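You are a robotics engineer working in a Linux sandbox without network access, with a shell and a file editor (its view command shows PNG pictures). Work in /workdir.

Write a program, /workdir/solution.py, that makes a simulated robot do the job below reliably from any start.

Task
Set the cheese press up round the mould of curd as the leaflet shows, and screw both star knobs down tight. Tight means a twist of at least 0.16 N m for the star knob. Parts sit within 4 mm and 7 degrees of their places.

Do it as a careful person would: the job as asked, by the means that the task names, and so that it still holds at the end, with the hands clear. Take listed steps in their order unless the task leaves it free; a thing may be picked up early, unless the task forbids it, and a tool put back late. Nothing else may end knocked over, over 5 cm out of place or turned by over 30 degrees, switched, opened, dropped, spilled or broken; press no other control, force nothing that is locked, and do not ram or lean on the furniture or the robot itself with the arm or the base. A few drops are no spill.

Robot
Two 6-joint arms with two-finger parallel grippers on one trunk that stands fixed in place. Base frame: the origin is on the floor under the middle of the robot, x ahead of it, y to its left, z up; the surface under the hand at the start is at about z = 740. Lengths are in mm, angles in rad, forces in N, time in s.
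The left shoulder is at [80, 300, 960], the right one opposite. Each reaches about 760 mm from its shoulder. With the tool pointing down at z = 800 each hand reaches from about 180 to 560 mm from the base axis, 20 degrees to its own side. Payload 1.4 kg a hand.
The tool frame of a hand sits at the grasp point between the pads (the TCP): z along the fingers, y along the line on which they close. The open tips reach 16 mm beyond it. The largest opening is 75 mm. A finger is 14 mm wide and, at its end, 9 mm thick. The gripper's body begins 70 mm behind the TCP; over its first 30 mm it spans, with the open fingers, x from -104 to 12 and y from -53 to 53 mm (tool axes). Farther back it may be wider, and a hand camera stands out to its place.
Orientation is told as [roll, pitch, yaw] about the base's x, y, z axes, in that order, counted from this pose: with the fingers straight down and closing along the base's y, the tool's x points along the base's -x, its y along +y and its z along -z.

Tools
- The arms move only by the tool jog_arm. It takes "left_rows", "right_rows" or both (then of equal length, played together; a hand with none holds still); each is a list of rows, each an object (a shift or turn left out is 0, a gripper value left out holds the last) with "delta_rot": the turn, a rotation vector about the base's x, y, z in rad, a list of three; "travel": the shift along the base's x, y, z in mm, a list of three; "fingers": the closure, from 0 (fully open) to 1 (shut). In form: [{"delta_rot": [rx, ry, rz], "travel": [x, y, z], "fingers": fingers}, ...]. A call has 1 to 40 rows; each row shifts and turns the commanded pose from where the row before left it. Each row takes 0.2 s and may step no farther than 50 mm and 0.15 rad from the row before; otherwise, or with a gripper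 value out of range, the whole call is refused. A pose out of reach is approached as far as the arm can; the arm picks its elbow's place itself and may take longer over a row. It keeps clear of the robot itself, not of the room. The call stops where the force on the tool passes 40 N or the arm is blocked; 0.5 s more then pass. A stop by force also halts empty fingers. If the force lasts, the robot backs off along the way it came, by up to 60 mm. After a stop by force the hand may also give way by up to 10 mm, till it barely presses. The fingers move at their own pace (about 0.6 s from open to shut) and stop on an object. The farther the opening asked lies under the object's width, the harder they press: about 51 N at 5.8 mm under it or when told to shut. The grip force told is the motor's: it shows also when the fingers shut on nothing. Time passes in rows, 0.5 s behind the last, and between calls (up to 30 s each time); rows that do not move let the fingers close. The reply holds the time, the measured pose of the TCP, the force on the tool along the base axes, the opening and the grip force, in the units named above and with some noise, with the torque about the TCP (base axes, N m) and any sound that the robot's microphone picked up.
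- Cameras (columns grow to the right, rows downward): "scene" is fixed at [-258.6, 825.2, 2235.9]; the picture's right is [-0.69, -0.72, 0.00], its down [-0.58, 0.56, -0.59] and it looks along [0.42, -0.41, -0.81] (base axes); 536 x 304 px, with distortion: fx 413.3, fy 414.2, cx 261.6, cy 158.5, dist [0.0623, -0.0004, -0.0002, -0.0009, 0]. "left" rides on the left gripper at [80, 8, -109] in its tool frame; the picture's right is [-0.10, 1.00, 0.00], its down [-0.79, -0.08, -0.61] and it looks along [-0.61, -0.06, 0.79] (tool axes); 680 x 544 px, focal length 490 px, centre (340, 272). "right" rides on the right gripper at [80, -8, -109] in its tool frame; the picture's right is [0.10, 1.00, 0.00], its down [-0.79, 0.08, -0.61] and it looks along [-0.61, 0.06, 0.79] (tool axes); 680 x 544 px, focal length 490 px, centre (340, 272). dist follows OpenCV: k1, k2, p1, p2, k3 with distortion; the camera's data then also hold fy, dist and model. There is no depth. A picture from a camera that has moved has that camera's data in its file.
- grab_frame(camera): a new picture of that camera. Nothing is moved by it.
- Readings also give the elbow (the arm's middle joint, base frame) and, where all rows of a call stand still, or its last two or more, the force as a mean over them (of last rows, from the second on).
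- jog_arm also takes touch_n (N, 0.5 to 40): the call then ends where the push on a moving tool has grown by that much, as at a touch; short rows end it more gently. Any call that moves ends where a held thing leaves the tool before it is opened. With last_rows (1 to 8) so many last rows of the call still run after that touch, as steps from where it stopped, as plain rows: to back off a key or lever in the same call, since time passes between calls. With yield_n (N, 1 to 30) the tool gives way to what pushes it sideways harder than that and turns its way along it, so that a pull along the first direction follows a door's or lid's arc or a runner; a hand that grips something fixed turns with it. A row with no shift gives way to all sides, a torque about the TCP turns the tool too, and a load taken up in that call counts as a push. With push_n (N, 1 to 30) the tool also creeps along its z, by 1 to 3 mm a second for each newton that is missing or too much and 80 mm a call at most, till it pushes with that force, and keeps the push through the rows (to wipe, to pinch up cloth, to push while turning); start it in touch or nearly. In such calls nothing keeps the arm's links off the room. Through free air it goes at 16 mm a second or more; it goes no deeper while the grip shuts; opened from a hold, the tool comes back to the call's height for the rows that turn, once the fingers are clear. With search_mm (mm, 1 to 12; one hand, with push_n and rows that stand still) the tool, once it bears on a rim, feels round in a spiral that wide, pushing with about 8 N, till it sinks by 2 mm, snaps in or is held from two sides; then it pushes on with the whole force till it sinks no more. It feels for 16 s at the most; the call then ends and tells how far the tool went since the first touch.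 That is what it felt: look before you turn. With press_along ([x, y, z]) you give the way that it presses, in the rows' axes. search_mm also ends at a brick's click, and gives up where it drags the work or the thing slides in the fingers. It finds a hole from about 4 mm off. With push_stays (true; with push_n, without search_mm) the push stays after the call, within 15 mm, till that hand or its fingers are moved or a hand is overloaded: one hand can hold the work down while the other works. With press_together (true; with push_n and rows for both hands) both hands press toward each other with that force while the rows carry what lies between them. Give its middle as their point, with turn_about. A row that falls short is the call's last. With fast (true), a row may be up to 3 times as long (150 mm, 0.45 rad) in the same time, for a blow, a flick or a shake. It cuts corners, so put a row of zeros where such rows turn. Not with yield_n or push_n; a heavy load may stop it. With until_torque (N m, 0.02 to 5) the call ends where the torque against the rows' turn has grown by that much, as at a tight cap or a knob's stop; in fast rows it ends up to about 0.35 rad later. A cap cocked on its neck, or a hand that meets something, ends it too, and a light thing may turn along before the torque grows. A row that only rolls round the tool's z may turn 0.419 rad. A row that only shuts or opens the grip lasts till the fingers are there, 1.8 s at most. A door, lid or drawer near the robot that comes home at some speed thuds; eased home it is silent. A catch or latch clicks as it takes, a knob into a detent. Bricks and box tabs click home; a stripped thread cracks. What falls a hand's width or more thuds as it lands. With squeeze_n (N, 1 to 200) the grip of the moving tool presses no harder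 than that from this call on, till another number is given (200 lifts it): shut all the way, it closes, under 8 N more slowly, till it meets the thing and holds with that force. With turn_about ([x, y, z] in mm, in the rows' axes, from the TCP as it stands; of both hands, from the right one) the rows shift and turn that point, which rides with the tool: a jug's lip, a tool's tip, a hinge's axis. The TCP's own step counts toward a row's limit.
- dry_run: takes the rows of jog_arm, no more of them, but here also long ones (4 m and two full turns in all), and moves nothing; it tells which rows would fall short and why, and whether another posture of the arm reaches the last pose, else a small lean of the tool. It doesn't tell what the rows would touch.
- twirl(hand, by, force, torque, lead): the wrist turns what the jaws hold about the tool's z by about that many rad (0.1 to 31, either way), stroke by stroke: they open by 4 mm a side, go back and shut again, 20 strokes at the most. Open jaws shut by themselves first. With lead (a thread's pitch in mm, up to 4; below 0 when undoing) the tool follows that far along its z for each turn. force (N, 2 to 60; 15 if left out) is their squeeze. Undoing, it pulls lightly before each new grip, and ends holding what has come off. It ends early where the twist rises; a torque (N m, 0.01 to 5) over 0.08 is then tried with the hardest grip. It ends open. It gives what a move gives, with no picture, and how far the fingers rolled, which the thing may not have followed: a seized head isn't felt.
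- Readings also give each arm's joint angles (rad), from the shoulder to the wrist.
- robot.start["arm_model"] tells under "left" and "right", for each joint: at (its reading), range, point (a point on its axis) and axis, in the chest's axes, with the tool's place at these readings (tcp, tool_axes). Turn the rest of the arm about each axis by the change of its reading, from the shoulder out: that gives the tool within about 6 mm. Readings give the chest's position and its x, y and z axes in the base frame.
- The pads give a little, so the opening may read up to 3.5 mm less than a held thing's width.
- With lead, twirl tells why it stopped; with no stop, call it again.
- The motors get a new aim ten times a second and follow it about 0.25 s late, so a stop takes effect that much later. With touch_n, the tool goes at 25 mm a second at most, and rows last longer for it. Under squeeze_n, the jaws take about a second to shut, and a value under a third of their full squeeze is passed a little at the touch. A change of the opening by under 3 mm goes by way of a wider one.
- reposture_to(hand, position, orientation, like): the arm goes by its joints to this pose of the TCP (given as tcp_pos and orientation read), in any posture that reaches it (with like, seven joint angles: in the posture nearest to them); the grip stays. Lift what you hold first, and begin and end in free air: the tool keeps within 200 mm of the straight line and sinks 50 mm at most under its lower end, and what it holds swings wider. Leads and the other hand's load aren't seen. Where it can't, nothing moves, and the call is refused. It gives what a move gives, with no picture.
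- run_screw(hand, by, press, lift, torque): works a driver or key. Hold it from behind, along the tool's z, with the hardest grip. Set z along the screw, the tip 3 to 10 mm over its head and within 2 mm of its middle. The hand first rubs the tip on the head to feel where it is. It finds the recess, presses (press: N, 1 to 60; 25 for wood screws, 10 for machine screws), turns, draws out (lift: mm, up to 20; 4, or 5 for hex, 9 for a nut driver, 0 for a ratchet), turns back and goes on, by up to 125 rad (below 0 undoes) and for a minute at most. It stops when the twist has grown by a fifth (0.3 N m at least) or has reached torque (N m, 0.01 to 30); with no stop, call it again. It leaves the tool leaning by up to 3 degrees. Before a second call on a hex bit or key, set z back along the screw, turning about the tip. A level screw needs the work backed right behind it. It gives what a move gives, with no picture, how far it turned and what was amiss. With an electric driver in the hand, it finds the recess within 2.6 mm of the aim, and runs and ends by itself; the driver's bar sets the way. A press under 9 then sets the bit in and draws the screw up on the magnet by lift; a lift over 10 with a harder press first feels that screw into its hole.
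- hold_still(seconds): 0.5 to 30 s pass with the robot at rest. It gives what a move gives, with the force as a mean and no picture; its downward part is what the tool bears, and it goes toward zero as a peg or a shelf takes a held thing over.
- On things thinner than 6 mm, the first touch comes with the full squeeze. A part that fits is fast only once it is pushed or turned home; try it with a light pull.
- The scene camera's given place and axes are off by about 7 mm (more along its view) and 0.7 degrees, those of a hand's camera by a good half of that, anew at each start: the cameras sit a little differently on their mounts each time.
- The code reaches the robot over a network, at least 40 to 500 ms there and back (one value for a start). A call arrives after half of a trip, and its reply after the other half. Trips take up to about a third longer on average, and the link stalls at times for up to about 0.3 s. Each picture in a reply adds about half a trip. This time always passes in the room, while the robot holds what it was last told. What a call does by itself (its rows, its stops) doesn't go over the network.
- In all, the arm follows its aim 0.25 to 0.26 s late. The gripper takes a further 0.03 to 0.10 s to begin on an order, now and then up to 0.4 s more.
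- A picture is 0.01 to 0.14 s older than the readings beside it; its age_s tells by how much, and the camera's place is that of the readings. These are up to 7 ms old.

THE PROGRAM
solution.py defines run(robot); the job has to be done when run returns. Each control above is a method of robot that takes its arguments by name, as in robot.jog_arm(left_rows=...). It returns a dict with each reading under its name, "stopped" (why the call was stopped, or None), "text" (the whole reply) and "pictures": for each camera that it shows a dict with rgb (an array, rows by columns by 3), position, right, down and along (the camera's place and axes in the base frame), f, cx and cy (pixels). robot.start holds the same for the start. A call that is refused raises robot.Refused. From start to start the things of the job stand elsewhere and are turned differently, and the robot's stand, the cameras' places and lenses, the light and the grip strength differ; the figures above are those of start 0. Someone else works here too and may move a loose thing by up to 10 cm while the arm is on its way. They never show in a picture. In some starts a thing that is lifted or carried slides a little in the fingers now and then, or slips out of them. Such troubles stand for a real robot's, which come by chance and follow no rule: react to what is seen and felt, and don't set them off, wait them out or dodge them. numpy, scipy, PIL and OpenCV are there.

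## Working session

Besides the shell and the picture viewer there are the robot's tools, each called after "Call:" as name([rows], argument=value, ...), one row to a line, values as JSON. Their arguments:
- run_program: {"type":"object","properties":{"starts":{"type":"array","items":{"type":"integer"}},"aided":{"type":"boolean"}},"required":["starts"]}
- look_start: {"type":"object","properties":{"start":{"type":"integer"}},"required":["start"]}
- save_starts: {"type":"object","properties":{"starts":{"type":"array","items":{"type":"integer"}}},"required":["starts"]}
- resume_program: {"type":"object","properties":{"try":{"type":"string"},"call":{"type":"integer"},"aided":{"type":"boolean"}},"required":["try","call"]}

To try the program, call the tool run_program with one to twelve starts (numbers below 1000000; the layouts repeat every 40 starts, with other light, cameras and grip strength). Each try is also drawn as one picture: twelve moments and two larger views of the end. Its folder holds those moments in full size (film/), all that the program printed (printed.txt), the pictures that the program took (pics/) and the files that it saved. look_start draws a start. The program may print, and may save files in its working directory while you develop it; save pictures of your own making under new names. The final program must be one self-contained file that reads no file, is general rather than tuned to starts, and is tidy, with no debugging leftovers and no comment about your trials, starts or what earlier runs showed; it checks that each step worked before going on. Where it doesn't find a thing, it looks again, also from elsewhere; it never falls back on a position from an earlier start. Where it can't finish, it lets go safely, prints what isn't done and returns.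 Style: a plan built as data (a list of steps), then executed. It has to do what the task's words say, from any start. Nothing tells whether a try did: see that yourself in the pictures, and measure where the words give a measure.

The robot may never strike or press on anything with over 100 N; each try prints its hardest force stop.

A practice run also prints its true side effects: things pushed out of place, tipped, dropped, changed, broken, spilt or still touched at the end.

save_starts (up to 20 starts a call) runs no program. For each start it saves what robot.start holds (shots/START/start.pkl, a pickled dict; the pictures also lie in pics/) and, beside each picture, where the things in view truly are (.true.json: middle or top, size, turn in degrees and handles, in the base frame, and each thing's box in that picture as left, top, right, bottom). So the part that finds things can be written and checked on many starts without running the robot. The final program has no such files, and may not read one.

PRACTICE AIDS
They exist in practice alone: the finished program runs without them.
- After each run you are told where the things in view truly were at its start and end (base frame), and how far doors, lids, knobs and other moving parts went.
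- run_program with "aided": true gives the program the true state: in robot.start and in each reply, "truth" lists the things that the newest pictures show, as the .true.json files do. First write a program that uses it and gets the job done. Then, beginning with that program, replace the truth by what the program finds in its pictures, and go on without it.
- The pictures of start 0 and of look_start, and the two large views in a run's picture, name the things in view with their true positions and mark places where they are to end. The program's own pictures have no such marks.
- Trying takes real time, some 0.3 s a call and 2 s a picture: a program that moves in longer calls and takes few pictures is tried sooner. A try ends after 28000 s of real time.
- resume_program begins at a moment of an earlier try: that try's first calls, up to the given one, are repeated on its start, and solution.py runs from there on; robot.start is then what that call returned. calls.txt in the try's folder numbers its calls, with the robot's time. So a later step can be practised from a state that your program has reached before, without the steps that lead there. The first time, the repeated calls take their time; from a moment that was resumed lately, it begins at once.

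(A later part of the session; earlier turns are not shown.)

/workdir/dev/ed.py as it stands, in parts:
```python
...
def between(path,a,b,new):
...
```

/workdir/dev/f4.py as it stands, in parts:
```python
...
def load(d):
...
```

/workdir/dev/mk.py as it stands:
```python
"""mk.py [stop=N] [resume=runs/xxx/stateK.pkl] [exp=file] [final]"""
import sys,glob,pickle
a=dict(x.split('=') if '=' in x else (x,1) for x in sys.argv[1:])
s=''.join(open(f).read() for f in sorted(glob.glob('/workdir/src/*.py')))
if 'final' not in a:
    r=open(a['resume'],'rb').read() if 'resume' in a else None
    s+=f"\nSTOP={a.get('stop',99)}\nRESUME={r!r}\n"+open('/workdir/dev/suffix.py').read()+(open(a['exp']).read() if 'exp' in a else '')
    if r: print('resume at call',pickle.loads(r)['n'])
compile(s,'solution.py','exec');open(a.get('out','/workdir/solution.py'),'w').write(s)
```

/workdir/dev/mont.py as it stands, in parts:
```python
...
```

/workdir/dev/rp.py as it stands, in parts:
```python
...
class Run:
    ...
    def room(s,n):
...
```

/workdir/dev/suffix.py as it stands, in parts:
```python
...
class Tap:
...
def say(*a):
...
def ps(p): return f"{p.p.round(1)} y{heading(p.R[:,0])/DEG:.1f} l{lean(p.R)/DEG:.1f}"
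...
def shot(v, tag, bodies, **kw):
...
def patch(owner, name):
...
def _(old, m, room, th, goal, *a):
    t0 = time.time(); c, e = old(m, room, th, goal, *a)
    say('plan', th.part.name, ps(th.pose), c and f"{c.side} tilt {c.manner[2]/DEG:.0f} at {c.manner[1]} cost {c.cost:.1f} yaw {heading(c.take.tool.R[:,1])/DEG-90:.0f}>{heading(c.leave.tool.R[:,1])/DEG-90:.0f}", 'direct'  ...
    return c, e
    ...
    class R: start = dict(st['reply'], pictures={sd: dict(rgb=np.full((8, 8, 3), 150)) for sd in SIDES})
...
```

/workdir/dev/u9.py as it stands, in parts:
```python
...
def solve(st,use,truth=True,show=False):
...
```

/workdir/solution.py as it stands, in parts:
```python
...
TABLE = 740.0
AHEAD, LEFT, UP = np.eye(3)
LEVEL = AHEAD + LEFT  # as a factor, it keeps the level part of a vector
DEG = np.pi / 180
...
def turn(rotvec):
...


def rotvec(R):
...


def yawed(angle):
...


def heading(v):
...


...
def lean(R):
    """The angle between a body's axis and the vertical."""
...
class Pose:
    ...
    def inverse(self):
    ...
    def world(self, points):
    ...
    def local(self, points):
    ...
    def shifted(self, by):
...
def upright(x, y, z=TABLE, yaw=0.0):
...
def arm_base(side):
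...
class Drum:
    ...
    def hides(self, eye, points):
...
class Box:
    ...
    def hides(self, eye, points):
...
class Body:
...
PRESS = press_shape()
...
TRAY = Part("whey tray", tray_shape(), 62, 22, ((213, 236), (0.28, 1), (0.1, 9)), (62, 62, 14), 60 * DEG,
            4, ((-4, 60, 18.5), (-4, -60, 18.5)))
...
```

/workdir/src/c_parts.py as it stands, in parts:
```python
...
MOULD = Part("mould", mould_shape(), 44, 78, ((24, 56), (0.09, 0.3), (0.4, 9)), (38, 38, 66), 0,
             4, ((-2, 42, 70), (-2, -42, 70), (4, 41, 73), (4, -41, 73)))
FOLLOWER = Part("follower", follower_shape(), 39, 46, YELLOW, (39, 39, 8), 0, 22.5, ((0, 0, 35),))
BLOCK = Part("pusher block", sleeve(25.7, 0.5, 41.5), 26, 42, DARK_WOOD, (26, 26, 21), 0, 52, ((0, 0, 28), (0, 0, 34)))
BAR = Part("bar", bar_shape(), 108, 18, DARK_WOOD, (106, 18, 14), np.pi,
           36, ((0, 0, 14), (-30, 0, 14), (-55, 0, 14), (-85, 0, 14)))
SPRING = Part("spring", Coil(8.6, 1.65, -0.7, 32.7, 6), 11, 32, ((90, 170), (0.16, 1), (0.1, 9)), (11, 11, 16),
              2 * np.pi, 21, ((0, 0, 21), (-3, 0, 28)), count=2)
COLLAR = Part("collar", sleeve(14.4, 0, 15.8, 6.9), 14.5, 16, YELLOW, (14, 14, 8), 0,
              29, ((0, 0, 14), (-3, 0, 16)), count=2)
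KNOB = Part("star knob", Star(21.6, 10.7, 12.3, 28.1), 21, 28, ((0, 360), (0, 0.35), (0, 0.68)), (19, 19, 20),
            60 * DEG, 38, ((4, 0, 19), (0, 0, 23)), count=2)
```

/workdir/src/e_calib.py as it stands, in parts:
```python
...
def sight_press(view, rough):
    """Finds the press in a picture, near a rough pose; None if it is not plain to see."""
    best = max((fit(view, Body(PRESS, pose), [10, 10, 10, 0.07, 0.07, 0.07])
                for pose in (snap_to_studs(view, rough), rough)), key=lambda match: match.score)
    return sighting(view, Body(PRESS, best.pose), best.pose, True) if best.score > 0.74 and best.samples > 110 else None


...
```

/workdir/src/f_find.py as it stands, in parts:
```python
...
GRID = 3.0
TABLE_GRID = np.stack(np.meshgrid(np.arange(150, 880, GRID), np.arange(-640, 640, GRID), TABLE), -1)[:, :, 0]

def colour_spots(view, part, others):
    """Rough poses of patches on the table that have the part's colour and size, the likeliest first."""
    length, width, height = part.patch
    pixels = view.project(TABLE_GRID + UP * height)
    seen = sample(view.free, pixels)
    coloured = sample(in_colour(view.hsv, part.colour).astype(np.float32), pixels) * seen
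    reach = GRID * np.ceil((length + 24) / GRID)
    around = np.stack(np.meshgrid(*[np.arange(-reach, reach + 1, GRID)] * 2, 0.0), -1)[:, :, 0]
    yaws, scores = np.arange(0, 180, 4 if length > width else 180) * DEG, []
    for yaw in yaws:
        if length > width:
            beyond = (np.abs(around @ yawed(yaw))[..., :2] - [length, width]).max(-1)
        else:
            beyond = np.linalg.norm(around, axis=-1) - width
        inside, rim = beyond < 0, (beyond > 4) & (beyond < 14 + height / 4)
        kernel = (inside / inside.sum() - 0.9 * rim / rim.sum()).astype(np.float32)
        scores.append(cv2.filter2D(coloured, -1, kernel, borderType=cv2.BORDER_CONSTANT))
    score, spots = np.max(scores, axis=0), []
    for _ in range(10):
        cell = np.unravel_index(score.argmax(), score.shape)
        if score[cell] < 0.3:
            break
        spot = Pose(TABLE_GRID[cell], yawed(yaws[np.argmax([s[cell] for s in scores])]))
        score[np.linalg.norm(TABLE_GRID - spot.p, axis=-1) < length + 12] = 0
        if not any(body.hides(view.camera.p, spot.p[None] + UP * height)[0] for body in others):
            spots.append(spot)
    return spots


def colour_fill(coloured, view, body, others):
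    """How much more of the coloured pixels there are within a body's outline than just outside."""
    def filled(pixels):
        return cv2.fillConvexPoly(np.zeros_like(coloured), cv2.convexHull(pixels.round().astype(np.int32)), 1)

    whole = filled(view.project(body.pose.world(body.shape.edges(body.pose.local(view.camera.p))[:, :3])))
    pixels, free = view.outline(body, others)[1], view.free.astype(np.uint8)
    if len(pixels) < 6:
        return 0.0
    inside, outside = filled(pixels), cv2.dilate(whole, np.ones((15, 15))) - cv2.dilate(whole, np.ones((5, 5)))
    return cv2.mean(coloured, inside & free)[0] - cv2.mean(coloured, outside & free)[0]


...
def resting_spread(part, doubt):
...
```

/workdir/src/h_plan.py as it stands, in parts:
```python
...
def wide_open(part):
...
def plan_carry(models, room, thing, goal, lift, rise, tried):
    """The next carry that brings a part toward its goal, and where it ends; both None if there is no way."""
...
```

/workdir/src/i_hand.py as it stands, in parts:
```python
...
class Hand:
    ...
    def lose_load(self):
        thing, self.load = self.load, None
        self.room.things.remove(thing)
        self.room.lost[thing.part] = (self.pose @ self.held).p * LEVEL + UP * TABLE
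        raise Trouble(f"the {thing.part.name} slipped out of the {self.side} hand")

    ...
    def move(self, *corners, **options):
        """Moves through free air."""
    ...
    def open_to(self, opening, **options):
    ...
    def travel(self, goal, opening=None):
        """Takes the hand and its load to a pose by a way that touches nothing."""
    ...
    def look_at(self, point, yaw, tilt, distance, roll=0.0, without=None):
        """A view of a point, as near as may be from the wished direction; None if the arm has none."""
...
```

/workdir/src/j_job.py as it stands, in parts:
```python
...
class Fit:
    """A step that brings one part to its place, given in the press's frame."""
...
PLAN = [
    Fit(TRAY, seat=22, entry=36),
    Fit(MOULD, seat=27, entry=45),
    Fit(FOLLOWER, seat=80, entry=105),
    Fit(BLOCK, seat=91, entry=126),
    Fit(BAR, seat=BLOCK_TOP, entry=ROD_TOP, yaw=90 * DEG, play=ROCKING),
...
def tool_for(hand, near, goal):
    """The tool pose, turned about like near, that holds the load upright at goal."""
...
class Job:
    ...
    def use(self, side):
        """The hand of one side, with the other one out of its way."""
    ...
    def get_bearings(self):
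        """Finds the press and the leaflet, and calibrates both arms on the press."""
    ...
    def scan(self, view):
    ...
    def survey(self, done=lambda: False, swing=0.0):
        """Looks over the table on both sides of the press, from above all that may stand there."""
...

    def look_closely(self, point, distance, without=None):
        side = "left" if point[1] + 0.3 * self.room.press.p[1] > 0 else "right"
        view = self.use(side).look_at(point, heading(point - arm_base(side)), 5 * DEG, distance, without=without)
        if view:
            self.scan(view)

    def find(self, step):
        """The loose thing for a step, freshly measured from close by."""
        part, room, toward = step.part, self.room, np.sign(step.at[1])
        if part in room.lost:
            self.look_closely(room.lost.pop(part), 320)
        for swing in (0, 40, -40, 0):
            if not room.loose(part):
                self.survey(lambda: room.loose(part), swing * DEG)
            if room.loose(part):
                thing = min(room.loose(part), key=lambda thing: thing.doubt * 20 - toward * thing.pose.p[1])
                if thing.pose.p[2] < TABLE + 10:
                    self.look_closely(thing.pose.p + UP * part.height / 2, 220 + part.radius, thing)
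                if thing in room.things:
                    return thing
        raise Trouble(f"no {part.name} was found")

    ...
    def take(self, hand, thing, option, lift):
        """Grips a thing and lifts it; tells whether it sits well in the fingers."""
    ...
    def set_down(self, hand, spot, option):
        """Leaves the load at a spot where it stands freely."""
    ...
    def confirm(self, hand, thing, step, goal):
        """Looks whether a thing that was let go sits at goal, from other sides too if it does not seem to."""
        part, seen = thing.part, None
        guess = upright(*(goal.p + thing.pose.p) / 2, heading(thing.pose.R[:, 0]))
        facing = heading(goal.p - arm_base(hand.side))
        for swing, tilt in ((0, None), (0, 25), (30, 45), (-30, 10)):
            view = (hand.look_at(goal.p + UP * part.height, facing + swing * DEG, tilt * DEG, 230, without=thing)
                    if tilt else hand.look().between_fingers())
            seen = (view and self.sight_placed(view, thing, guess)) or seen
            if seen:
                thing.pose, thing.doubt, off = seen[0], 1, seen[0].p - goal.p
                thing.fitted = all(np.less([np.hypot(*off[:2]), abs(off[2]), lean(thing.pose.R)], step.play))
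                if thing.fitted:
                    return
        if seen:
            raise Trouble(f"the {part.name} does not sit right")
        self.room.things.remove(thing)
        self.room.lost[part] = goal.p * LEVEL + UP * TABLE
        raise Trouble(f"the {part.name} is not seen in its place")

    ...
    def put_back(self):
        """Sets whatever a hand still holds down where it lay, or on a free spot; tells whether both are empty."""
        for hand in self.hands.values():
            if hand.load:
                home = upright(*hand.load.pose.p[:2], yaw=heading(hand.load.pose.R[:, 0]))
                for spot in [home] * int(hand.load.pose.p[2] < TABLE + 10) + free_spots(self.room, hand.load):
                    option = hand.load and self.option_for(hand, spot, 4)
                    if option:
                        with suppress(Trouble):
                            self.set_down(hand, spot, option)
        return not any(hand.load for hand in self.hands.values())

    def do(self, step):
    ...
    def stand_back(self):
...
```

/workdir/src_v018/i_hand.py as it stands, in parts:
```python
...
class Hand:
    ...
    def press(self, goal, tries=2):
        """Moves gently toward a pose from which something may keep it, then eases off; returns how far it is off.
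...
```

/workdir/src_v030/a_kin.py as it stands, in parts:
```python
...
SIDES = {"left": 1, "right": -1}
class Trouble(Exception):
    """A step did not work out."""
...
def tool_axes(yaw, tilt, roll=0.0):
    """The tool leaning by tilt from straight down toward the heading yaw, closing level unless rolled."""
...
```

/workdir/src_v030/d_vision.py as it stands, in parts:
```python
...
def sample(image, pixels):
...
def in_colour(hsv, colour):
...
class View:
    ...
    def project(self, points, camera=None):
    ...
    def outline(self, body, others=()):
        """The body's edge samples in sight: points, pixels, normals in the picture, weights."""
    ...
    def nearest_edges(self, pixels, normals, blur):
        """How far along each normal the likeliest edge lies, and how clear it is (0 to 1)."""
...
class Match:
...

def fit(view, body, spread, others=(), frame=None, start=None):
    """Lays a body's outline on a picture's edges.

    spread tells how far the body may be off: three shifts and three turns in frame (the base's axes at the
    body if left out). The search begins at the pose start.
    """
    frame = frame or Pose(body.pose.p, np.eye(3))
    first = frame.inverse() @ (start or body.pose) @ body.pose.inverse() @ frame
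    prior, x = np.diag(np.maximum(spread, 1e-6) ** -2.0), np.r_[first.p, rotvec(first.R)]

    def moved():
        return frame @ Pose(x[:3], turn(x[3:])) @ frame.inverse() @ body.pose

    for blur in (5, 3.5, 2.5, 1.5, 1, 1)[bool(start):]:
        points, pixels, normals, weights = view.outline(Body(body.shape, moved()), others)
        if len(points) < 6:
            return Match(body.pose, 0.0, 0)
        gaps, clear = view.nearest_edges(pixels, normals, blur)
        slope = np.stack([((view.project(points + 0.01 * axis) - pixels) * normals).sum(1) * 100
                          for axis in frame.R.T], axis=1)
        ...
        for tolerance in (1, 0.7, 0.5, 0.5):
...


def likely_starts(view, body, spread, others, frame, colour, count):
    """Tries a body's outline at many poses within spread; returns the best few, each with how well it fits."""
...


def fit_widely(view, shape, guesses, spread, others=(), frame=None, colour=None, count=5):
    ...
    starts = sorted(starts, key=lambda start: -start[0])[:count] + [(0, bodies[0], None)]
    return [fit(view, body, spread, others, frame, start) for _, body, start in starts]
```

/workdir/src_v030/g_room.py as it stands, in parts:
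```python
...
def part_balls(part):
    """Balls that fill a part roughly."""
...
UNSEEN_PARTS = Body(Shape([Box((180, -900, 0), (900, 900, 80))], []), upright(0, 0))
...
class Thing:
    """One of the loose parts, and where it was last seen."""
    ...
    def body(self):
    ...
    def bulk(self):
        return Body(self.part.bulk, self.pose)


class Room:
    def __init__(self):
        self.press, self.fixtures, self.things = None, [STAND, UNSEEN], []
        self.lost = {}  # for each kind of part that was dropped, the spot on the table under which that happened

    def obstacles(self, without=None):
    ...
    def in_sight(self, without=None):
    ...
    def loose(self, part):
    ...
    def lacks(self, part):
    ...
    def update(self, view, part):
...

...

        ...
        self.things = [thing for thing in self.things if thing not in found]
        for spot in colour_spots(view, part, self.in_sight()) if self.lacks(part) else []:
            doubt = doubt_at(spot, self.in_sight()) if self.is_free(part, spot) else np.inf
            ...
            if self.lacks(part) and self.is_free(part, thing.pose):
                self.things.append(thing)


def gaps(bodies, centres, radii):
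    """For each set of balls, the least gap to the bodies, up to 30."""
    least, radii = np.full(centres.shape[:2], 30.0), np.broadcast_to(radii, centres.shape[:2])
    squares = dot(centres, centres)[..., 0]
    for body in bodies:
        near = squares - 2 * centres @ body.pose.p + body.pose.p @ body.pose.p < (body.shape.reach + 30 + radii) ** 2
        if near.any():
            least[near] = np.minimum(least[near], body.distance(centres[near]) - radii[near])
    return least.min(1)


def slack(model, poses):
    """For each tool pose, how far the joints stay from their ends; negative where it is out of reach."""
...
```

```bash
cd /workdir; export OMP_NUM_THREADS=1; rm -rf src_v032; cp -r src src_v032; cp solution.py dev/final_v032.py; grep -n "fit(\|colour_spots\|resting_spread\|\.lost\|TABLE + 10" src/*.py; cat > /tmp/e.py <<'EOF'
from dev.ed import sub, between
between('src/d_vision.py','def fit(view, body','def likely_starts','''def edge_gaps(view, body, others, frame, blur):
    """For each of a body's edge samples in sight: the point, the gap to the picture's edge, how the gap changes
    with a shift along the frame's axes, how clear the edge is, and the weight."""
    points, pixels, normals, weights = view.outline(body, others)
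    gaps, clear = view.nearest_edges(pixels, normals, blur) if len(points) else (weights, weights)
    slope = [((view.project(points + 0.01 * axis) - pixels) * normals).sum(1) * 100 for axis in frame.R.T]
    return points, gaps, np.stack(slope, axis=1), clear, weights


def fit(views, body, spread, others=(), frame=None, start=None):
    """Lays a body's outline on the edges in one or more pictures.

    spread tells how far the body may be off: three shifts and three turns in frame (the base's axes at the
    body if left out). The search begins at the pose start.
    """
    frame = frame or Pose(body.pose.p, np.eye(3))
    first = frame.inverse() @ (start or body.pose) @ body.pose.inverse() @ frame
    prior, x = np.diag(np.maximum(spread, 1e-6) ** -2.0), np.r_[first.p, rotvec(first.R)]

    def moved():
        return frame @ Pose(x[:3], turn(x[3:])) @ frame.inverse() @ body.pose

    for blur in (5, 3.5, 2.5, 1.5, 1, 1)[bool(start):]:
        seen = [edge_gaps(view, Body(body.shape, moved()), others, frame, blur) for view in views]
        points, gaps, slope, clear, weights = map(np.concatenate, zip(*seen))
        if len(points) < 6:
            return Match(body.pose, 0.0, 0)
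        slope, change = np.c_[slope, np.cross(frame.local(points) - x[:3], slope)], np.zeros(6)
        for tolerance in (1, 0.7, 0.5, 0.5):
            trust = weights * clear / (1 + ((gaps - slope @ change) / (tolerance * blur)) ** 2) ** 2 / (2 * blur) ** 2
            change = np.linalg.solve(slope.T @ (slope * trust[:, None]) + prior, slope.T @ (trust * gaps) - prior @ x)
        x = x + change
    agrees = np.abs(gaps - slope @ change) < 1.2
    return Match(moved(), float((weights * clear * agrees).sum() / weights.sum()), len(points), x @ prior @ x)


''')
sub('src/d_vision.py',("return [fit(view, body, spread","return [fit([view], body, spread"))
sub('src/e_calib.py',("max((fit(view, Body(PRESS","max((fit([view], Body(PRESS"))
between('src/f_find.py','def colour_spots','def colour_fill','''def patch_kernel(part, yaw):
    """Weights on the table's grid that favour a patch of the part's size with nothing like it round it."""
    length, width, height = part.patch
    reach = GRID * np.ceil((length + 24) / GRID)
    around = np.stack(np.meshgrid(*[np.arange(-reach, reach + 1, GRID)] * 2, 0.0), -1)[:, :, 0]
    if length > width:
        beyond = (np.abs(around @ yawed(yaw))[..., :2] - [length, width]).max(-1)
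    else:
        beyond = np.linalg.norm(around, axis=-1) - width
    inside, rim = beyond < 0, (beyond > 4) & (beyond < 14 + height / 4)
    return (inside / inside.sum() - 0.9 * rim / rim.sum()).astype(np.float32)


def colour_spots(views, part, others, levels=(0,)):
    """Rough poses of patches with the part's colour and size at these levels over the table, the likeliest first."""
    length, width, height = part.patch
    masks = [in_colour(view.hsv, part.colour) * view.free for view in views]
    score, stance, spots = np.zeros(TABLE_GRID.shape[:2]), np.zeros((*TABLE_GRID.shape[:2], 2)), []
    for level in levels:
        grid = TABLE_GRID + UP * (level + height)
        coloured = np.mean([sample(mask, view.project(grid)) for mask, view in zip(masks, views)], axis=0)
        for yaw in np.arange(0, 180, 4 if length > width else 180) * DEG:
            votes = cv2.filter2D(coloured, -1, patch_kernel(part, yaw), borderType=cv2.BORDER_CONSTANT)
            stance[votes > score], score = (level, yaw), np.maximum(score, votes)
    for _ in range(10):
        cell = np.unravel_index(score.argmax(), score.shape)
        if score[cell] < 0.3:
            break
        spot = upright(0, 0, *stance[cell]).shifted(TABLE_GRID[cell])
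        score[np.linalg.norm(TABLE_GRID - TABLE_GRID[cell], axis=-1) < length + 12] = 0
        if not all(any(body.hides(view.camera.p, spot.p[None] + UP * height)[0] for body in others) for view in views):
            spots.append(spot)
    return spots


''')
open('src/f_find.py','a').write('''

def match_fallen(views, part, others, dropped_at):
    """Matches for a part that fell and may lie aslant on other things, the best first. It takes several views."""
    spots = colour_spots(views, part, others, np.arange(0, dropped_at[2] - TABLE + 6, 6))
    slants = [np.eye(3)] + [turn(yawed(k * 60 * DEG) @ AHEAD * 10 * DEG) for k in range(6)]
    spread, matches = [6, 6, 10, 0.12, 0.12, resting_spread(part, 10)[5]], []
    for spot in [spot for spot in spots if np.linalg.norm((spot.p - dropped_at) * LEVEL) < 150][:3]:
        tries = [fit(views, Body(part.shape, Pose(pose.p, slant @ pose.R)), spread, others)
                 for pose in all_ways_round(part, spot) for slant in slants]
        matches.append(max(tries, key=lambda match: match.merit))
    return sorted(matches, key=lambda match: -match.merit)
''')
sub('src/g_room.py',
("colour_spots(view, part, self.in_sight())","colour_spots([view], part, self.in_sight())"),
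("# for each kind of part that was dropped, the spot on the table under which that happened","# for each kind of part that was dropped and is not in a hand again, where that happened"),
('''        return Body(self.part.bulk, self.pose)
''','''        return Body(self.part.bulk, self.pose)

    @property
    def on_table(self):
        return self.pose.p[2] < TABLE + 7 and lean(self.pose.R) < 4 * DEG
'''),
('''                self.things.append(thing)


def gaps''','''                self.things.append(thing)

    def add_fallen(self, views, part):
        """Takes up a part that was dropped, if the views show it."""
        for match in match_fallen(views, part, self.in_sight(), self.lost[part]):
            balls = part_balls(part)
            gap = gaps(self.obstacles(), match.pose.world(balls[:, :3])[None], balls[:, 3])[0]
            if match.score > 0.5 and gap > -8:
                thing = Thing(part, match.pose)
                if thing.on_table:
                    thing.pose, thing.doubt = upright(*match.pose.p[:2], yaw=heading(match.pose.R[:, 0])), 4
                return self.things.append(thing)


def gaps'''))
sub('src/i_hand.py',("(self.pose @ self.held).p * LEVEL + UP * TABLE","(self.pose @ self.held).p"))
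sub('src/j_job.py',
('''    def look_closely(self, point, distance, without=None):
        side = "left" if point[1] + 0.3 * self.room.press.p[1] > 0 else "right"
        view = self.use(side).look_at(point, heading(point - arm_base(side)), 5 * DEG, distance, without=without)
        if view:
            self.scan(view)
''','''    def look_closely(self, point, distance, without=None, swing=0, tilt=5):
        hand = self.use("left" if point[1] + 0.3 * self.room.press.p[1] > 0 else "right")
        yaw = heading(point - arm_base(hand.side)) + swing * DEG
        return hand.look_at(point, yaw, tilt * DEG, distance, without=without)

    def find_fallen(self, part):
        """Looks from three sides for a part that was dropped."""
        below = self.room.lost[part] * LEVEL + UP * (TABLE + 40)
        self.room.fixtures.append(UNSEEN_PARTS)
        try:
            views = [self.look_closely(below, 320, None, *how) for how in ((-40, 15), (0, -10), (40, 15))]
        finally:
            self.room.fixtures.pop()
        views = list(filter(None, views))
        if len(views) > 1:
            self.room.add_fallen(views, part)
'''),
('''        if part in room.lost:
            self.look_closely(room.lost.pop(part), 320)
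''','''        if part in room.lost and room.lacks(part):
            self.find_fallen(part)
'''),
('''                if thing.pose.p[2] < TABLE + 10:
                    self.look_closely(thing.pose.p + UP * part.height / 2, 220 + part.radius, thing)
''','''                view = thing.on_table and self.look_closely(thing.pose.p + UP * part.height / 2, 220 + part.radius, thing)
                if view:
                    self.scan(view)
'''),
("self.room.lost[part] = goal.p * LEVEL + UP * TABLE","self.room.lost[part] = goal.p"),
("[home] * int(hand.load.pose.p[2] < TABLE + 10)","[home] * int(hand.load.on_table)"))
EOF
PYTHONPATH=. python /tmp/e.py
cat >> dev/suffix.py <<'EOF'
@patch(globals(), 'match_fallen')
def _(old, views, part, others, at):
    t0 = time.time(); r = old(views, part, others, at)
    say('fallen', part.name, at, len(views), f'{time.time()-t0:.0f}s', ' | '.join(f'{ps(m.pose)} sc {m.score:.2f} n{m.samples}' for m in r))
    for k, v in enumerate(views): shot(v, f'fallen{k}', [(Body(part.shape, m.pose), others) for m in r], pad=60)
    return r
EOF
cat > dev/x_perch.py <<'EOF'
def real_run(robot):
    job = Job(robot)
    job.get_bearings(); job.survey()
    job.room.things = [t for t in job.room.things if t.part is not TRAY]
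    job.room.lost[TRAY] = np.array([404., -12, 800])
    for step in PLAN[:2]: job.do(step)
    job.stand_back()
EOF
python dev/mk.py exp=dev/x_perch.py
```

```text
src/d_vision.py:131:def fit(view, body, spread, others=(), frame=None, start=None):
src/d_vision.py:190:    return [fit(view, body, spread, others, frame, start) for _, body, start in starts]
src/e_calib.py:75:    best = max((fit(view, Body(PRESS, pose), [10, 10, 10, 0.07, 0.07, 0.07])
src/f_find.py:9:def colour_spots(view, part, others):
src/f_find.py:63:def resting_spread(part, doubt):
src/g_room.py:70:        self.lost = {}  # for each kind of part that was dropped, the spot on the table under which that happened
src/g_room.py:105:            match = match_part(view, part, all_ways_round(part, rough), resting_spread(part, reach), others)
src/g_room.py:119:        for spot in colour_spots(view, part, self.in_sight()) if self.lacks(part) else []:
src/i_hand.py:52:        self.room.lost[thing.part] = (self.pose @ self.held).p * LEVEL + UP * TABLE
src/j_job.py:167:        if part in room.lost:
src/j_job.py:168:            self.look_closely(room.lost.pop(part), 320)
src/j_job.py:174:                if thing.pose.p[2] < TABLE + 10:
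src/j_job.py:206:        spread = [2.5, 2.5, 3, 0.03, 0.03, resting_spread(part, 2.5)[5]]
src/j_job.py:218:                               resting_spread(part, reach), self.room.in_sight(thing))
src/j_job.py:347:        self.room.lost[part] = goal.p * LEVEL + UP * TABLE
src/j_job.py:420:                for spot in [home] * int(hand.load.pose.p[2] < TABLE + 10) + free_spots(self.room, hand.load):
```

Call:
resume_program(try="032_start249", call=60)

```text
start 249: the program ran to its end; ended at 126 s after 0 calls; force stops 0; side effects: none; picture: runs/033_start249/film.png
truly, at the start (base frame, mm): whey tray middle [400.0, 103.0, 751.0], turned 86.0 degrees; curd mould middle [603.0, 41.0, 779.0], turned 91.0 degrees; press follower middle [527.0, 151.0, 763.0], turned -90.0 degrees; pusher block middle [529.0, 249.0, 761.0], turned -6.0 degrees; pressure bar middle [364.0, -105.0, 749.0], turned -93.0 degrees; press spring middle [342.0, -458.0, 756.0], turned 83.0 degrees; brass collar middle [482.0, -277.0, 748.0], turned -18.0 degrees; press spring middle [334.0, -329.0, 756.0], turned 125.0 degrees; brass collar middle [369.0, -388.0, 748.0], turned 104.0 degrees; star knob middle [461.0, -372.0, 754.0], turned -168.0 degrees; star knob middle [461.0, -464.0, 754.0], turned 32.0 degrees; linen tray middle [338.0, 552.0, 758.0], turned -90.0 degrees; press leaflet middle [697.0, -277.0, 873.0], turned -90.0 degrees; cream spout middle [377.0, -670.0, 757.0], turned 100.0 degrees
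truly, at the end (base frame, mm): whey tray middle [404.0, -14.0, 772.0], turned 95.0 degrees; curd mould middle [603.0, 41.0, 779.0], turned 91.0 degrees; press follower middle [527.0, 151.0, 763.0], turned -90.0 degrees; pusher block middle [529.0, 249.0, 761.0], turned -6.0 degrees; pressure bar middle [364.0, -105.0, 749.0], turned -93.0 degrees; press spring middle [342.0, -458.0, 756.0], turned 83.0 degrees; brass collar middle [482.0, -277.0, 748.0], turned -18.0 degrees; press spring middle [334.0, -329.0, 756.0], turned 125.0 degrees; brass collar middle [369.0, -388.0, 748.0], turned 104.0 degrees; star knob middle [461.0, -372.0, 754.0], turned -168.0 degrees; star knob middle [461.0, -464.0, 754.0], turned 32.0 degrees; linen tray middle [338.0, 552.0, 758.0], turned -90.0 degrees; press leaflet middle [697.0, -277.0, 873.0], turned -90.0 degrees
hands = {side: Hand(robot, side, self.room) for side in SIDES}
                        ~~~~^^^^^^^^^^^^^^^^^^^^^^^^
  File "solution.py", line 1372, in __init__
    self.grey = table_grey(robot.start["pictures"][side]["rgb"])
                           ~~~~~~~~~~~~~~~~~~~~~~~^^^^^^
KeyError: 'left'

calls 0 cpu 0 troubles 0
```

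```bash
cd /workdir; cat > dev/x_perch.py <<'EOF'
def real_run(robot):
    r = robot.jog_arm(right_rows=[{'fingers': 0, 'travel': [-10, -10, 20]}] + [{'travel': [-5, -30, 10]}] * 5 + [{}])
    robot.start = dict(r, pictures={sd: robot.grab_frame(camera=sd)['pictures'][sd] for sd in SIDES})
    job = Job(robot)
    for hand in job.hands.values():
        hand.move(Pose(np.array([397, 300. * SIDES[hand.side], 884]), tool_axes(0, 0)))
    job.get_bearings(); job.survey()
    job.room.things = [t for t in job.room.things if t.part is not TRAY]
    job.room.lost[TRAY] = np.array([404., -12, 800])
    for step in PLAN[:2]: job.do(step)
    job.stand_back()
EOF
python dev/mk.py exp=dev/x_perch.py
```

```text
(no output)
```

Call:
resume_program(try="032_start249", call=60)

```text
start 249: the program ran to its end; ended at 358 s after 118 calls; force stops 0; side effects: none; picture: runs/034_start249/film.png
truly, at the start (base frame, mm): whey tray middle [400.0, 103.0, 751.0], turned 86.0 degrees; curd mould middle [603.0, 41.0, 779.0], turned 91.0 degrees; press follower middle [527.0, 151.0, 763.0], turned -90.0 degrees; pusher block middle [529.0, 249.0, 761.0], turned -6.0 degrees; pressure bar middle [364.0, -105.0, 749.0], turned -93.0 degrees; press spring middle [342.0, -458.0, 756.0], turned 83.0 degrees; brass collar middle [482.0, -277.0, 748.0], turned -18.0 degrees; press spring middle [334.0, -329.0, 756.0], turned 125.0 degrees; brass collar middle [369.0, -388.0, 748.0], turned 104.0 degrees; star knob middle [461.0, -372.0, 754.0], turned -168.0 degrees; star knob middle [461.0, -464.0, 754.0], turned 32.0 degrees; linen tray middle [338.0, 552.0, 758.0], turned -90.0 degrees; press leaflet middle [697.0, -277.0, 873.0], turned -90.0 degrees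; cream spout middle [377.0, -670.0, 757.0], turned 100.0 degrees
truly, at the end (base frame, mm): whey tray middle [504.0, -105.0, 773.0], turned 147.0 degrees; curd mould middle [503.0, -106.0, 806.0], turned 97.0 degrees; press follower middle [527.0, 151.0, 763.0], turned -90.0 degrees; pusher block middle [529.0, 249.0, 761.0], turned -6.0 degrees; pressure bar middle [364.0, -105.0, 749.0], turned -93.0 degrees; press spring middle [342.0, -458.0, 756.0], turned 83.0 degrees; brass collar middle [482.0, -277.0, 748.0], turned -18.0 degrees; press spring middle [334.0, -329.0, 756.0], turned 125.0 degrees; brass collar middle [369.0, -388.0, 748.0], turned 104.0 degrees; star knob middle [461.0, -372.0, 754.0], turned -168.0 degrees; star knob middle [461.0, -464.0, 754.0], turned 32.0 degrees; linen tray middle [338.0, 552.0, 758.0], turned -90.0 degrees; cream spout middle [377.0, -670.0, 757.0], turned 100.0 degrees; press leaflet middle [697.0, -277.0, 873.0], turned -90.0 degrees
calls 118 cpu 71 troubles 0
```

```bash
cd /workdir; grep -E "fallen|match|plan|placed|lower|TROUBLE" runs/034_start249/lines.txt | cut -c1-200; ls runs/034_start249/ov | grep fallen; cat dev/ovs.py
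```

```text
[59] fallen whey tray [404. -12. 800.] 3 6s [405.9 -15.6 760.8] y34.2 l2.9 sc 0.74 n942
[59] plan whey tray [405.9 -15.6 760.8] y34.2 l2.9 right tilt 15 at (-4, 60, 18.5) cost 1.5 yaw 34>80 direct 4s
[62]  match whey tray [405.9 -14.3 761.5] y34.4 l2.8 shift [-0.   1.3  0.6] sc 0.87 fill 0.97 n289
[64]  match whey tray [407.3 -15.1 761.7] y34.2 l2.8 shift [ 1.4 -0.8  0.3] sc 0.81 fill 0.84 n174
[79] lower whey tray OK [1.3 0.8 2.7]
[82] placed whey tray was [ 2.7  1.9 22. ] y89.6 l0.0 seen [ 0.9  1.7 22.6] y87.0 l0.1 sc 0.84 fill 0.94 n258
[85] plan mould [602.8  39.1 741.2] y0.0 l0.0 right tilt 47 at (-2, 42, 70) cost 0.7 yaw 20>30 direct 2s
[89]  match mould [604.7  38.5 741.7] y0.0 l0.1 shift [ 2.  -0.6  0.5] sc 0.71 fill 0.37 n200
[91]  match mould [605.   38.5 741.6] y0.0 l0.1 shift [ 0.2 -0.1 -0. ] sc 0.78 fill 0.31 n195
[113] lower mould OK [0.2 0.8 0.6]
[117] placed mould was [ 1.8  0.4 27. ] y10.2 l0.0 seen [ 0.9 -0.  27.8] y10.2 l0.2 sc 0.66 fill 0.37 n203
059_fallen0.png
059_fallen1.png
059_fallen2.png
"""ovs.py size run:glob ..."""
import sys,glob,os,cv2;sys.path.insert(0,'/workdir/dev')
from mont import mont
S=int(sys.argv[1]);F=[];N=[]
for a in sys.argv[2:]:
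    r,ns=a.split(':');d=sorted(glob.glob(f'/workdir/runs/{r}*'))[-1]
    for n in ns.split(','):
        k,_,t=n.partition('_')
        for f in sorted(glob.glob(f'{d}/ov/{int(k):03d}_{t}*')): F.append(f);N.append(d.split('start')[-1]+' '+os.path.basename(f)[:-4])
I=[cv2.imread(f) for f in F]
I=[cv2.resize(i,None,fx=S/i.shape[1],fy=S/i.shape[1],interpolation=cv2.INTER_AREA if S<i.shape[1] else cv2.INTER_CUBIC) for i in I]
mont(I,min(len(I),1560//S),'/workdir/dev/m1.png',1,N);print(len(F))
```

```bash
cd /workdir; cat > /tmp/e.py <<'EOF'
from dev.ed import sub
sub('src/g_room.py',("# for each kind of part that was dropped and is not in a hand again, where that happened","# for each kind of part that was dropped, where that last happened"))
EOF
PYTHONPATH=. python /tmp/e.py
cat > dev/x_drop.py <<'EOF'
def shift_to(job, part, goal, drop, pick=None):
    for _ in range(5):
        try:
            job.put_back()
            thing = job.find(Fit(part, 0, 0))
            if pick is not None: thing = min(job.room.loose(part), key=lambda t: np.linalg.norm(t.pose.p - pick))
            home = upright(*thing.pose.p[:2], yaw=heading(thing.pose.R[:, 0]))
            if goal is None: goal = home.shifted(UP * 27)
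            carry, end = plan_carry(job.models, job.room, thing, goal, 27, 10, [])
            if not carry: raise Trouble('no carry')
            hand = job.use(carry.side)
            if not job.take(hand, thing, carry.take, 27): raise Trouble('slid')
            if end is not goal or not drop:
                job.set_down(hand, end, carry.leave)
                if end is goal: return home
                continue
            hand.travel(tool_for(hand, carry.leave.tool, goal))
            with suppress(Trouble): hand.lose_load()
            hand.open_to(wide_open(part)); say('DROPPED', part.name, goal.p)
            return home
        except Trouble: pass
    say('FAILED', part.name); print('FAILED', part.name)
def real_run(robot):
    job = Job(robot); job.get_bearings(); job.survey(); P = job.room.press
    for part, at in CASES:
        goal = at and P @ upright(*at)
        home = shift_to(job, part, goal, True)
        if home: shift_to(job, part, home, False, job.room.lost[part])
    job.stand_back()
CASES = [(COLLAR, (-25, -20, 45)), (BLOCK, (-20, 0, 45)), (FOLLOWER, (-80, 0, 45)), (KNOB, (-25, -10, 42)), (SPRING, (-25, 0, 34)), (MOULD, None), (BAR, (-60, 0, 52, 0.)), (MOULD, (0, 0, 45)), (TRAY, (-40, 0, 55))]
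EOF
python dev/mk.py exp=dev/x_drop.py
```

```text
(no output)
```

Call:
run_program(starts=[258,267])

```text
start 258: the program ran to its end; ended at 3789 s after 1476 calls; force stops 0; side effects: none; picture: runs/035_start258/film.png
truly, at the start (base frame, mm): whey tray middle [544.0, 152.0, 751.0], turned -172.0 degrees; curd mould middle [736.0, 124.0, 779.0], turned -52.0 degrees; press follower middle [527.0, 313.0, 763.0], turned 141.0 degrees; pusher block middle [766.0, 245.0, 761.0], turned -125.0 degrees; pressure bar middle [426.0, -39.0, 749.0], turned -94.0 degrees; press spring middle [429.0, -181.0, 756.0], turned 64.0 degrees; brass collar middle [447.0, -255.0, 748.0], turned -141.0 degrees; press spring middle [493.0, -342.0, 756.0], turned 81.0 degrees; brass collar middle [573.0, -371.0, 748.0], turned 9.0 degrees; star knob middle [586.0, -213.0, 754.0], turned 116.0 degrees; star knob middle [513.0, -269.0, 754.0], turned -3.0 degrees; linen tray middle [388.0, 602.0, 758.0], turned -90.0 degrees; press leaflet middle [743.0, -188.0, 873.0], turned -93.0 degrees; cream spout middle [427.0, -620.0, 757.0], turned 100.0 degrees; skim milk spout middle [263.0, -675.0, 757.0], turned 82.0 degrees
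truly, at the end (base frame, mm): whey tray middle [494.0, -42.0, 787.0], turned -128.0 degrees; curd mould middle [596.0, -55.0, 801.0], turned 12.0 degrees; press follower middle [527.0, 312.0, 763.0], turned 140.0 degrees; pusher block middle [767.0, 243.0, 761.0], turned -165.0 degrees; pressure bar middle [420.0, -38.0, 749.0], turned -100.0 degrees; brass collar middle [445.0, -255.0, 748.0], turned -152.0 degrees; press spring middle [424.0, -184.0, 756.0], turned 136.0 degrees; brass collar middle [573.0, -371.0, 748.0], turned 9.0 degrees; star knob middle [514.0, -268.0, 754.0], turned 77.0 degrees; star knob middle [532.0, -105.0, 776.0], turned 42.0 degrees; linen tray middle [388.0, 602.0, 758.0], turned -90.0 degrees; cream spout middle [427.0, -620.0, 757.0], turned 100.0 degrees; skim milk spout middle [263.0, -675.0, 757.0], turned 82.0 degrees; tap plug middle [493.0, -755.0, 799.0], turned 90.0 degrees
FAILED mould
FAILED whey tray
calls 1476 cpu 1416 troubles 26

start 267: the program ran to its end; ended at 736 s after 405 calls; force stops 0; side effects: none; picture: runs/035_start267/film.png
truly, at the start (base frame, mm): whey tray middle [390.0, 384.0, 751.0], turned -84.0 degrees; curd mould middle [529.0, 241.0, 779.0], turned 107.0 degrees; press follower middle [532.0, 399.0, 763.0], turned -170.0 degrees; pusher block middle [657.0, 354.0, 761.0], turned 123.0 degrees; pressure bar middle [348.0, 68.0, 749.0], turned -88.0 degrees; press spring middle [531.0, -154.0, 756.0], turned 40.0 degrees; brass collar middle [393.0, -285.0, 748.0], turned 26.0 degrees; press spring middle [371.0, -205.0, 756.0], turned -159.0 degrees; brass collar middle [473.0, -315.0, 748.0], turned 61.0 degrees; star knob middle [540.0, -89.0, 754.0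], turned -46.0 degrees; star knob middle [372.0, -97.0, 754.0], turned -41.0 degrees; cream spout middle [377.0, -520.0, 757.0], turned 100.0 degrees; press leaflet middle [699.0, -54.0, 873.0], turned -90.0 degrees; separator leaflet middle [647.0, -630.0, 873.0], turned -90.0 degrees; linen tray middle [338.0, 702.0, 758.0], turned -90.0 degrees
truly, at the end (base frame, mm): whey tray middle [390.0, 384.0, 751.0], turned -84.0 degrees; curd mould middle [499.0, 49.0, 801.0], turned 148.0 degrees; press follower middle [534.0, 400.0, 763.0], turned -159.0 degrees; pusher block middle [660.0, 352.0, 761.0], turned 103.0 degrees; pressure bar middle [344.0, 66.0, 749.0], turned -89.0 degrees; press spring middle [531.0, -154.0, 756.0], turned 40.0 degrees; brass collar middle [392.0, -283.0, 748.0], turned 15.0 degrees; press spring middle [374.0, -204.0, 756.0], turned -155.0 degrees; brass collar middle [473.0, -315.0, 748.0], turned 61.0 degrees; star knob middle [544.0, -86.0, 757.0], turned -49.0 degrees; star knob middle [372.0, -97.0, 754.0], turned -41.0 degrees; cream spout middle [377.0, -520.0, 757.0], turned 100.0 degrees; tap block middle [443.0, -655.0, 754.0], turned 90.0 degrees; linen tray middle [338.0, 702.0, 758.0], turned -90.0 degrees; separator leaflet middle [647.0, -630.0, 873.0], turned -90.0 degrees
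FAILED mould
FAILED whey tray
calls 405 cpu 205 troubles 18
```

```bash
cd /workdir; for s in 258 267; do echo == $s; grep -E "fallen|DROPPED|TROUBLE|FAILED" runs/035_start$s/lines.txt | cut -c1-170 | awk '!s[substr($0,index($0,"]"))]++'; done
```

```text
== 258
[55] TROUBLE the collar slipped out of the right hand
[56] DROPPED collar [528.3 -75.1 785. ]
[63] fallen collar [527.1 -74.6 786.6] 3 2s [527.3 -73.3 761.4] y-0.1 l2.0 sc 0.84 n238 | [504.6 -84.7 788.6] y-0.3 l8.6 sc 0.26 n293
[95] TROUBLE the pusher block slipped out of the left hand
[96] DROPPED pusher block [533.2 -55.1 785. ]
[104] fallen pusher block [533.7 -54.6 784. ] 3 3s [532.8 -54.3 775.5] y-0.4 l7.7 sc 0.34 n419 | [436.9  11.9 742.2] y0.3 l6.0 sc 0.21 n237 | [568.5 -40.4 747.2] y-0.4 l1
[181] TROUBLE no pusher block was found
[187] fallen pusher block [533.7 -54.6 784. ] 3 3s [534.5 -54.5 775.2] y-0.5 l9.4 sc 0.33 n420 | [568.4 -40.  747.4] y-0.1 l10.7 sc 0.17 n279 | [433.4  11.1 739.5] y-0.0 
[269] fallen pusher block [533.7 -54.6 784. ] 3 3s [534.3 -54.6 761.7] y0.1 l0.6 sc 0.89 n420 | [429.1  11.8 738.7] y0.4 l10.8 sc 0.15 n202
[305] TROUBLE the follower slipped out of the left hand
[306] DROPPED follower [473.2 -55.2 785. ]
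[313] fallen follower [476.3 -53.4 789.9] 3 2s [462.1 -51.1 762.7] y-0.0 l3.0 sc 0.67 n528
[346] TROUBLE the star knob slipped out of the right hand
[347] DROPPED star knob [528.3 -65.1 782. ]
[354] fallen star knob [528.8 -65.1 786.5] 3 10s [537.4 -80.4 761.3] y14.8 l9.7 sc 0.35 n209 | [ 565.1 -186.9  743.3] y15.7 l12.0 sc 0.26 n178 | [506.8 -88.2 791.1] y-0.0
[359] TROUBLE the star knob is not where it was
[366] fallen star knob [528.8 -65.1 786.5] 3 8s [534.8 -78.6 761.9] y28.3 l10.4 sc 0.37 n214 | [ 555.  -202.3  769.3] y13.6 l11.4 sc 0.22 n173 | [506.9 -86.8 788.4] y43.6
[378] fallen star knob [528.8 -65.1 786.5] 3 8s [537.7 -79.7 760.7] y15.0 l9.9 sc 0.38 n210 | [ 555.6 -205.7  770.9] y31.1 l8.8 sc 0.20 n160 | [508.2 -88.7 790.8] y29.4 l
[413] TROUBLE the left hand was stopped: something is in its way
[439] TROUBLE the spring slipped out of the left hand
[440] DROPPED spring [528.2 -55.1 774. ]
[447] fallen spring [528.  -54.4 773.2] 3 5s [522.  -50.4 751.8] y-45.0 l0.5 sc 0.87 n136
[482] TROUBLE the mould slipped out of the left hand
[483] DROPPED mould [738.  123.6 767. ]
[489] fallen mould [738.8 125.9 766.3] 2 3s [760.4 232.1 753.2] y0.6 l10.1 sc 0.08 n463 | [848.7  35.4 737. ] y-0.3 l11.0 sc 0.07 n312 | [844.5 160.  741.1] y-0.5 l10.5 s
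[534] TROUBLE the bar slipped out of the right hand
[535] DROPPED bar [493.2 -55.2 792. ]
[542] fallen bar [492.9 -51.6 796.2] 3 10s [496.8 -36.2 763.1] y6.4 l8.0 sc 0.43 n663 | [382.8 -55.3 756.7] y10.4 l4.1 sc 0.29 n403
[555] TROUBLE the bar is not where it was
[628] DROPPED mould [553.2 -55.  785. ]
[636] fallen mould [560.2 -57.6 797. ] 3 3s [573.1 -30.6 771.9] y0.0 l0.1 sc 0.25 n750 | [554.2 -76.6 761.7] y0.0 l0.7 sc 0.18 n763
[714] TROUBLE no mould was found
[720] fallen mould [560.2 -57.6 797. ] 3 2s [559.1 -66.3 747.8] y-0.5 l9.1 sc 0.15 n640
[803] fallen mould [560.2 -57.6 797. ] 3 2s [557.4 -64.1 748.7] y0.0 l9.5 sc 0.16 n645
[885] fallen mould [560.2 -57.6 797. ] 3 2s [558.1 -65.4 747.3] y0.0 l8.5 sc 0.17 n651
[968] fallen mould [560.2 -57.6 797. ] 3 2s [559.2 -64.5 746.3] y0.0 l9.7 sc 0.15 n648
[1045] FAILED mould
[1061] TROUBLE the whey tray slipped out of the left hand
[1062] DROPPED whey tray [513.2 -55.1 795. ]
[1070] fallen whey tray [499.4 -56.1 794.5] 3 7s [491.6 -45.7 791.4] y45.4 l10.4 sc 0.27 n952
[1147] TROUBLE no whey tray was found
[1153] fallen whey tray [499.4 -56.1 794.5] 3 7s [491.7 -45.4 790.7] y45.9 l10.2 sc 0.27 n951
[1235] fallen whey tray [499.4 -56.1 794.5] 3 7s [492.1 -46.1 790.9] y45.0 l10.1 sc 0.27 n948
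[1317] fallen whey tray [499.4 -56.1 794.5] 3 8s [492.4 -45.5 790.7] y45.4 l9.6 sc 0.30 n952
[1399] fallen whey tray [499.4 -56.1 794.5] 3 7s [492.8 -45.9 791.1] y45.4 l11.1 sc 0.26 n948
[1475] FAILED whey tray
== 267
[58] TROUBLE the collar slipped out of the right hand
[59] DROPPED collar [476.8  25.9 785. ]
[66] fallen collar [477.9  28.3 788.4] 3 1s [472.4  28.9 765.6] y-0.0 l0.5 sc 0.91 n293
[98] TROUBLE the pusher block slipped out of the left hand
[99] DROPPED pusher block [481.7  45.9 785. ]
[105] fallen pusher block [484.6  45.6 784.6] 3 1s [482.2  47.8 763.6] y-0.0 l0.2 sc 0.90 n418
[146] TROUBLE the follower slipped out of the left hand
[147] DROPPED follower [421.7  45.5 785. ]
[154] fallen follower [422.7  46.1 785.9] 3 2s [405.4  47.4 755.1] y-0.8 l17.3 sc 0.69 n484
[194] TROUBLE the star knob slipped out of the right hand
[195] DROPPED star knob [476.7  35.9 782. ]
[203] fallen star knob [476.   35.4 780.5] 3 8s [473.9  35.1 764.8] y27.1 l1.0 sc 0.83 n226 | [372.9 -54.6 777.2] y13.9 l9.3 sc 0.35 n161
[237] TROUBLE the spring slipped out of the right hand
[238] DROPPED spring [476.7  45.9 774. ]
[245] fallen spring [479.3  45.5 778.8] 3 7s [475.5  47.  765.7] y-135.1 l0.1 sc 0.97 n210
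[280] TROUBLE the mould slipped out of the left hand
[281] DROPPED mould [528.4 240.2 767. ]
[288] fallen mould [529.  242.4 765.8] 3 2s [517.4 245.2 741.4] y0.0 l0.1 sc 0.67 n814
[331] TROUBLE the bar slipped out of the right hand
[332] DROPPED bar [441.7  45.7 792. ]
[339] fallen bar [441.8  47.5 798.1] 3 12s [435.7  49.8 765. ] y1.9 l1.2 sc 0.79 n613 | [559.   50.5 759.3] y178.5 l6.8 sc 0.32 n583
[374] DROPPED mould [501.7  46.  785. ]
[382] fallen mould [499.3  49.5 780.6] 3 1s [497.4  50.7 764.4] y-0.0 l3.1 sc 0.56 n760
[385] TROUBLE the mould is not where it was
[393] FAILED mould
[396] TROUBLE no carry
[404] FAILED whey tray
```

```bash
cd /workdir; python dev/ovs.py 260 035_start258:104_fallen,354_fallen,489_fallen,542_fallen,636_fallen,1070_fallen 035_start267:382_fallen,385_match
```

```text
21
```

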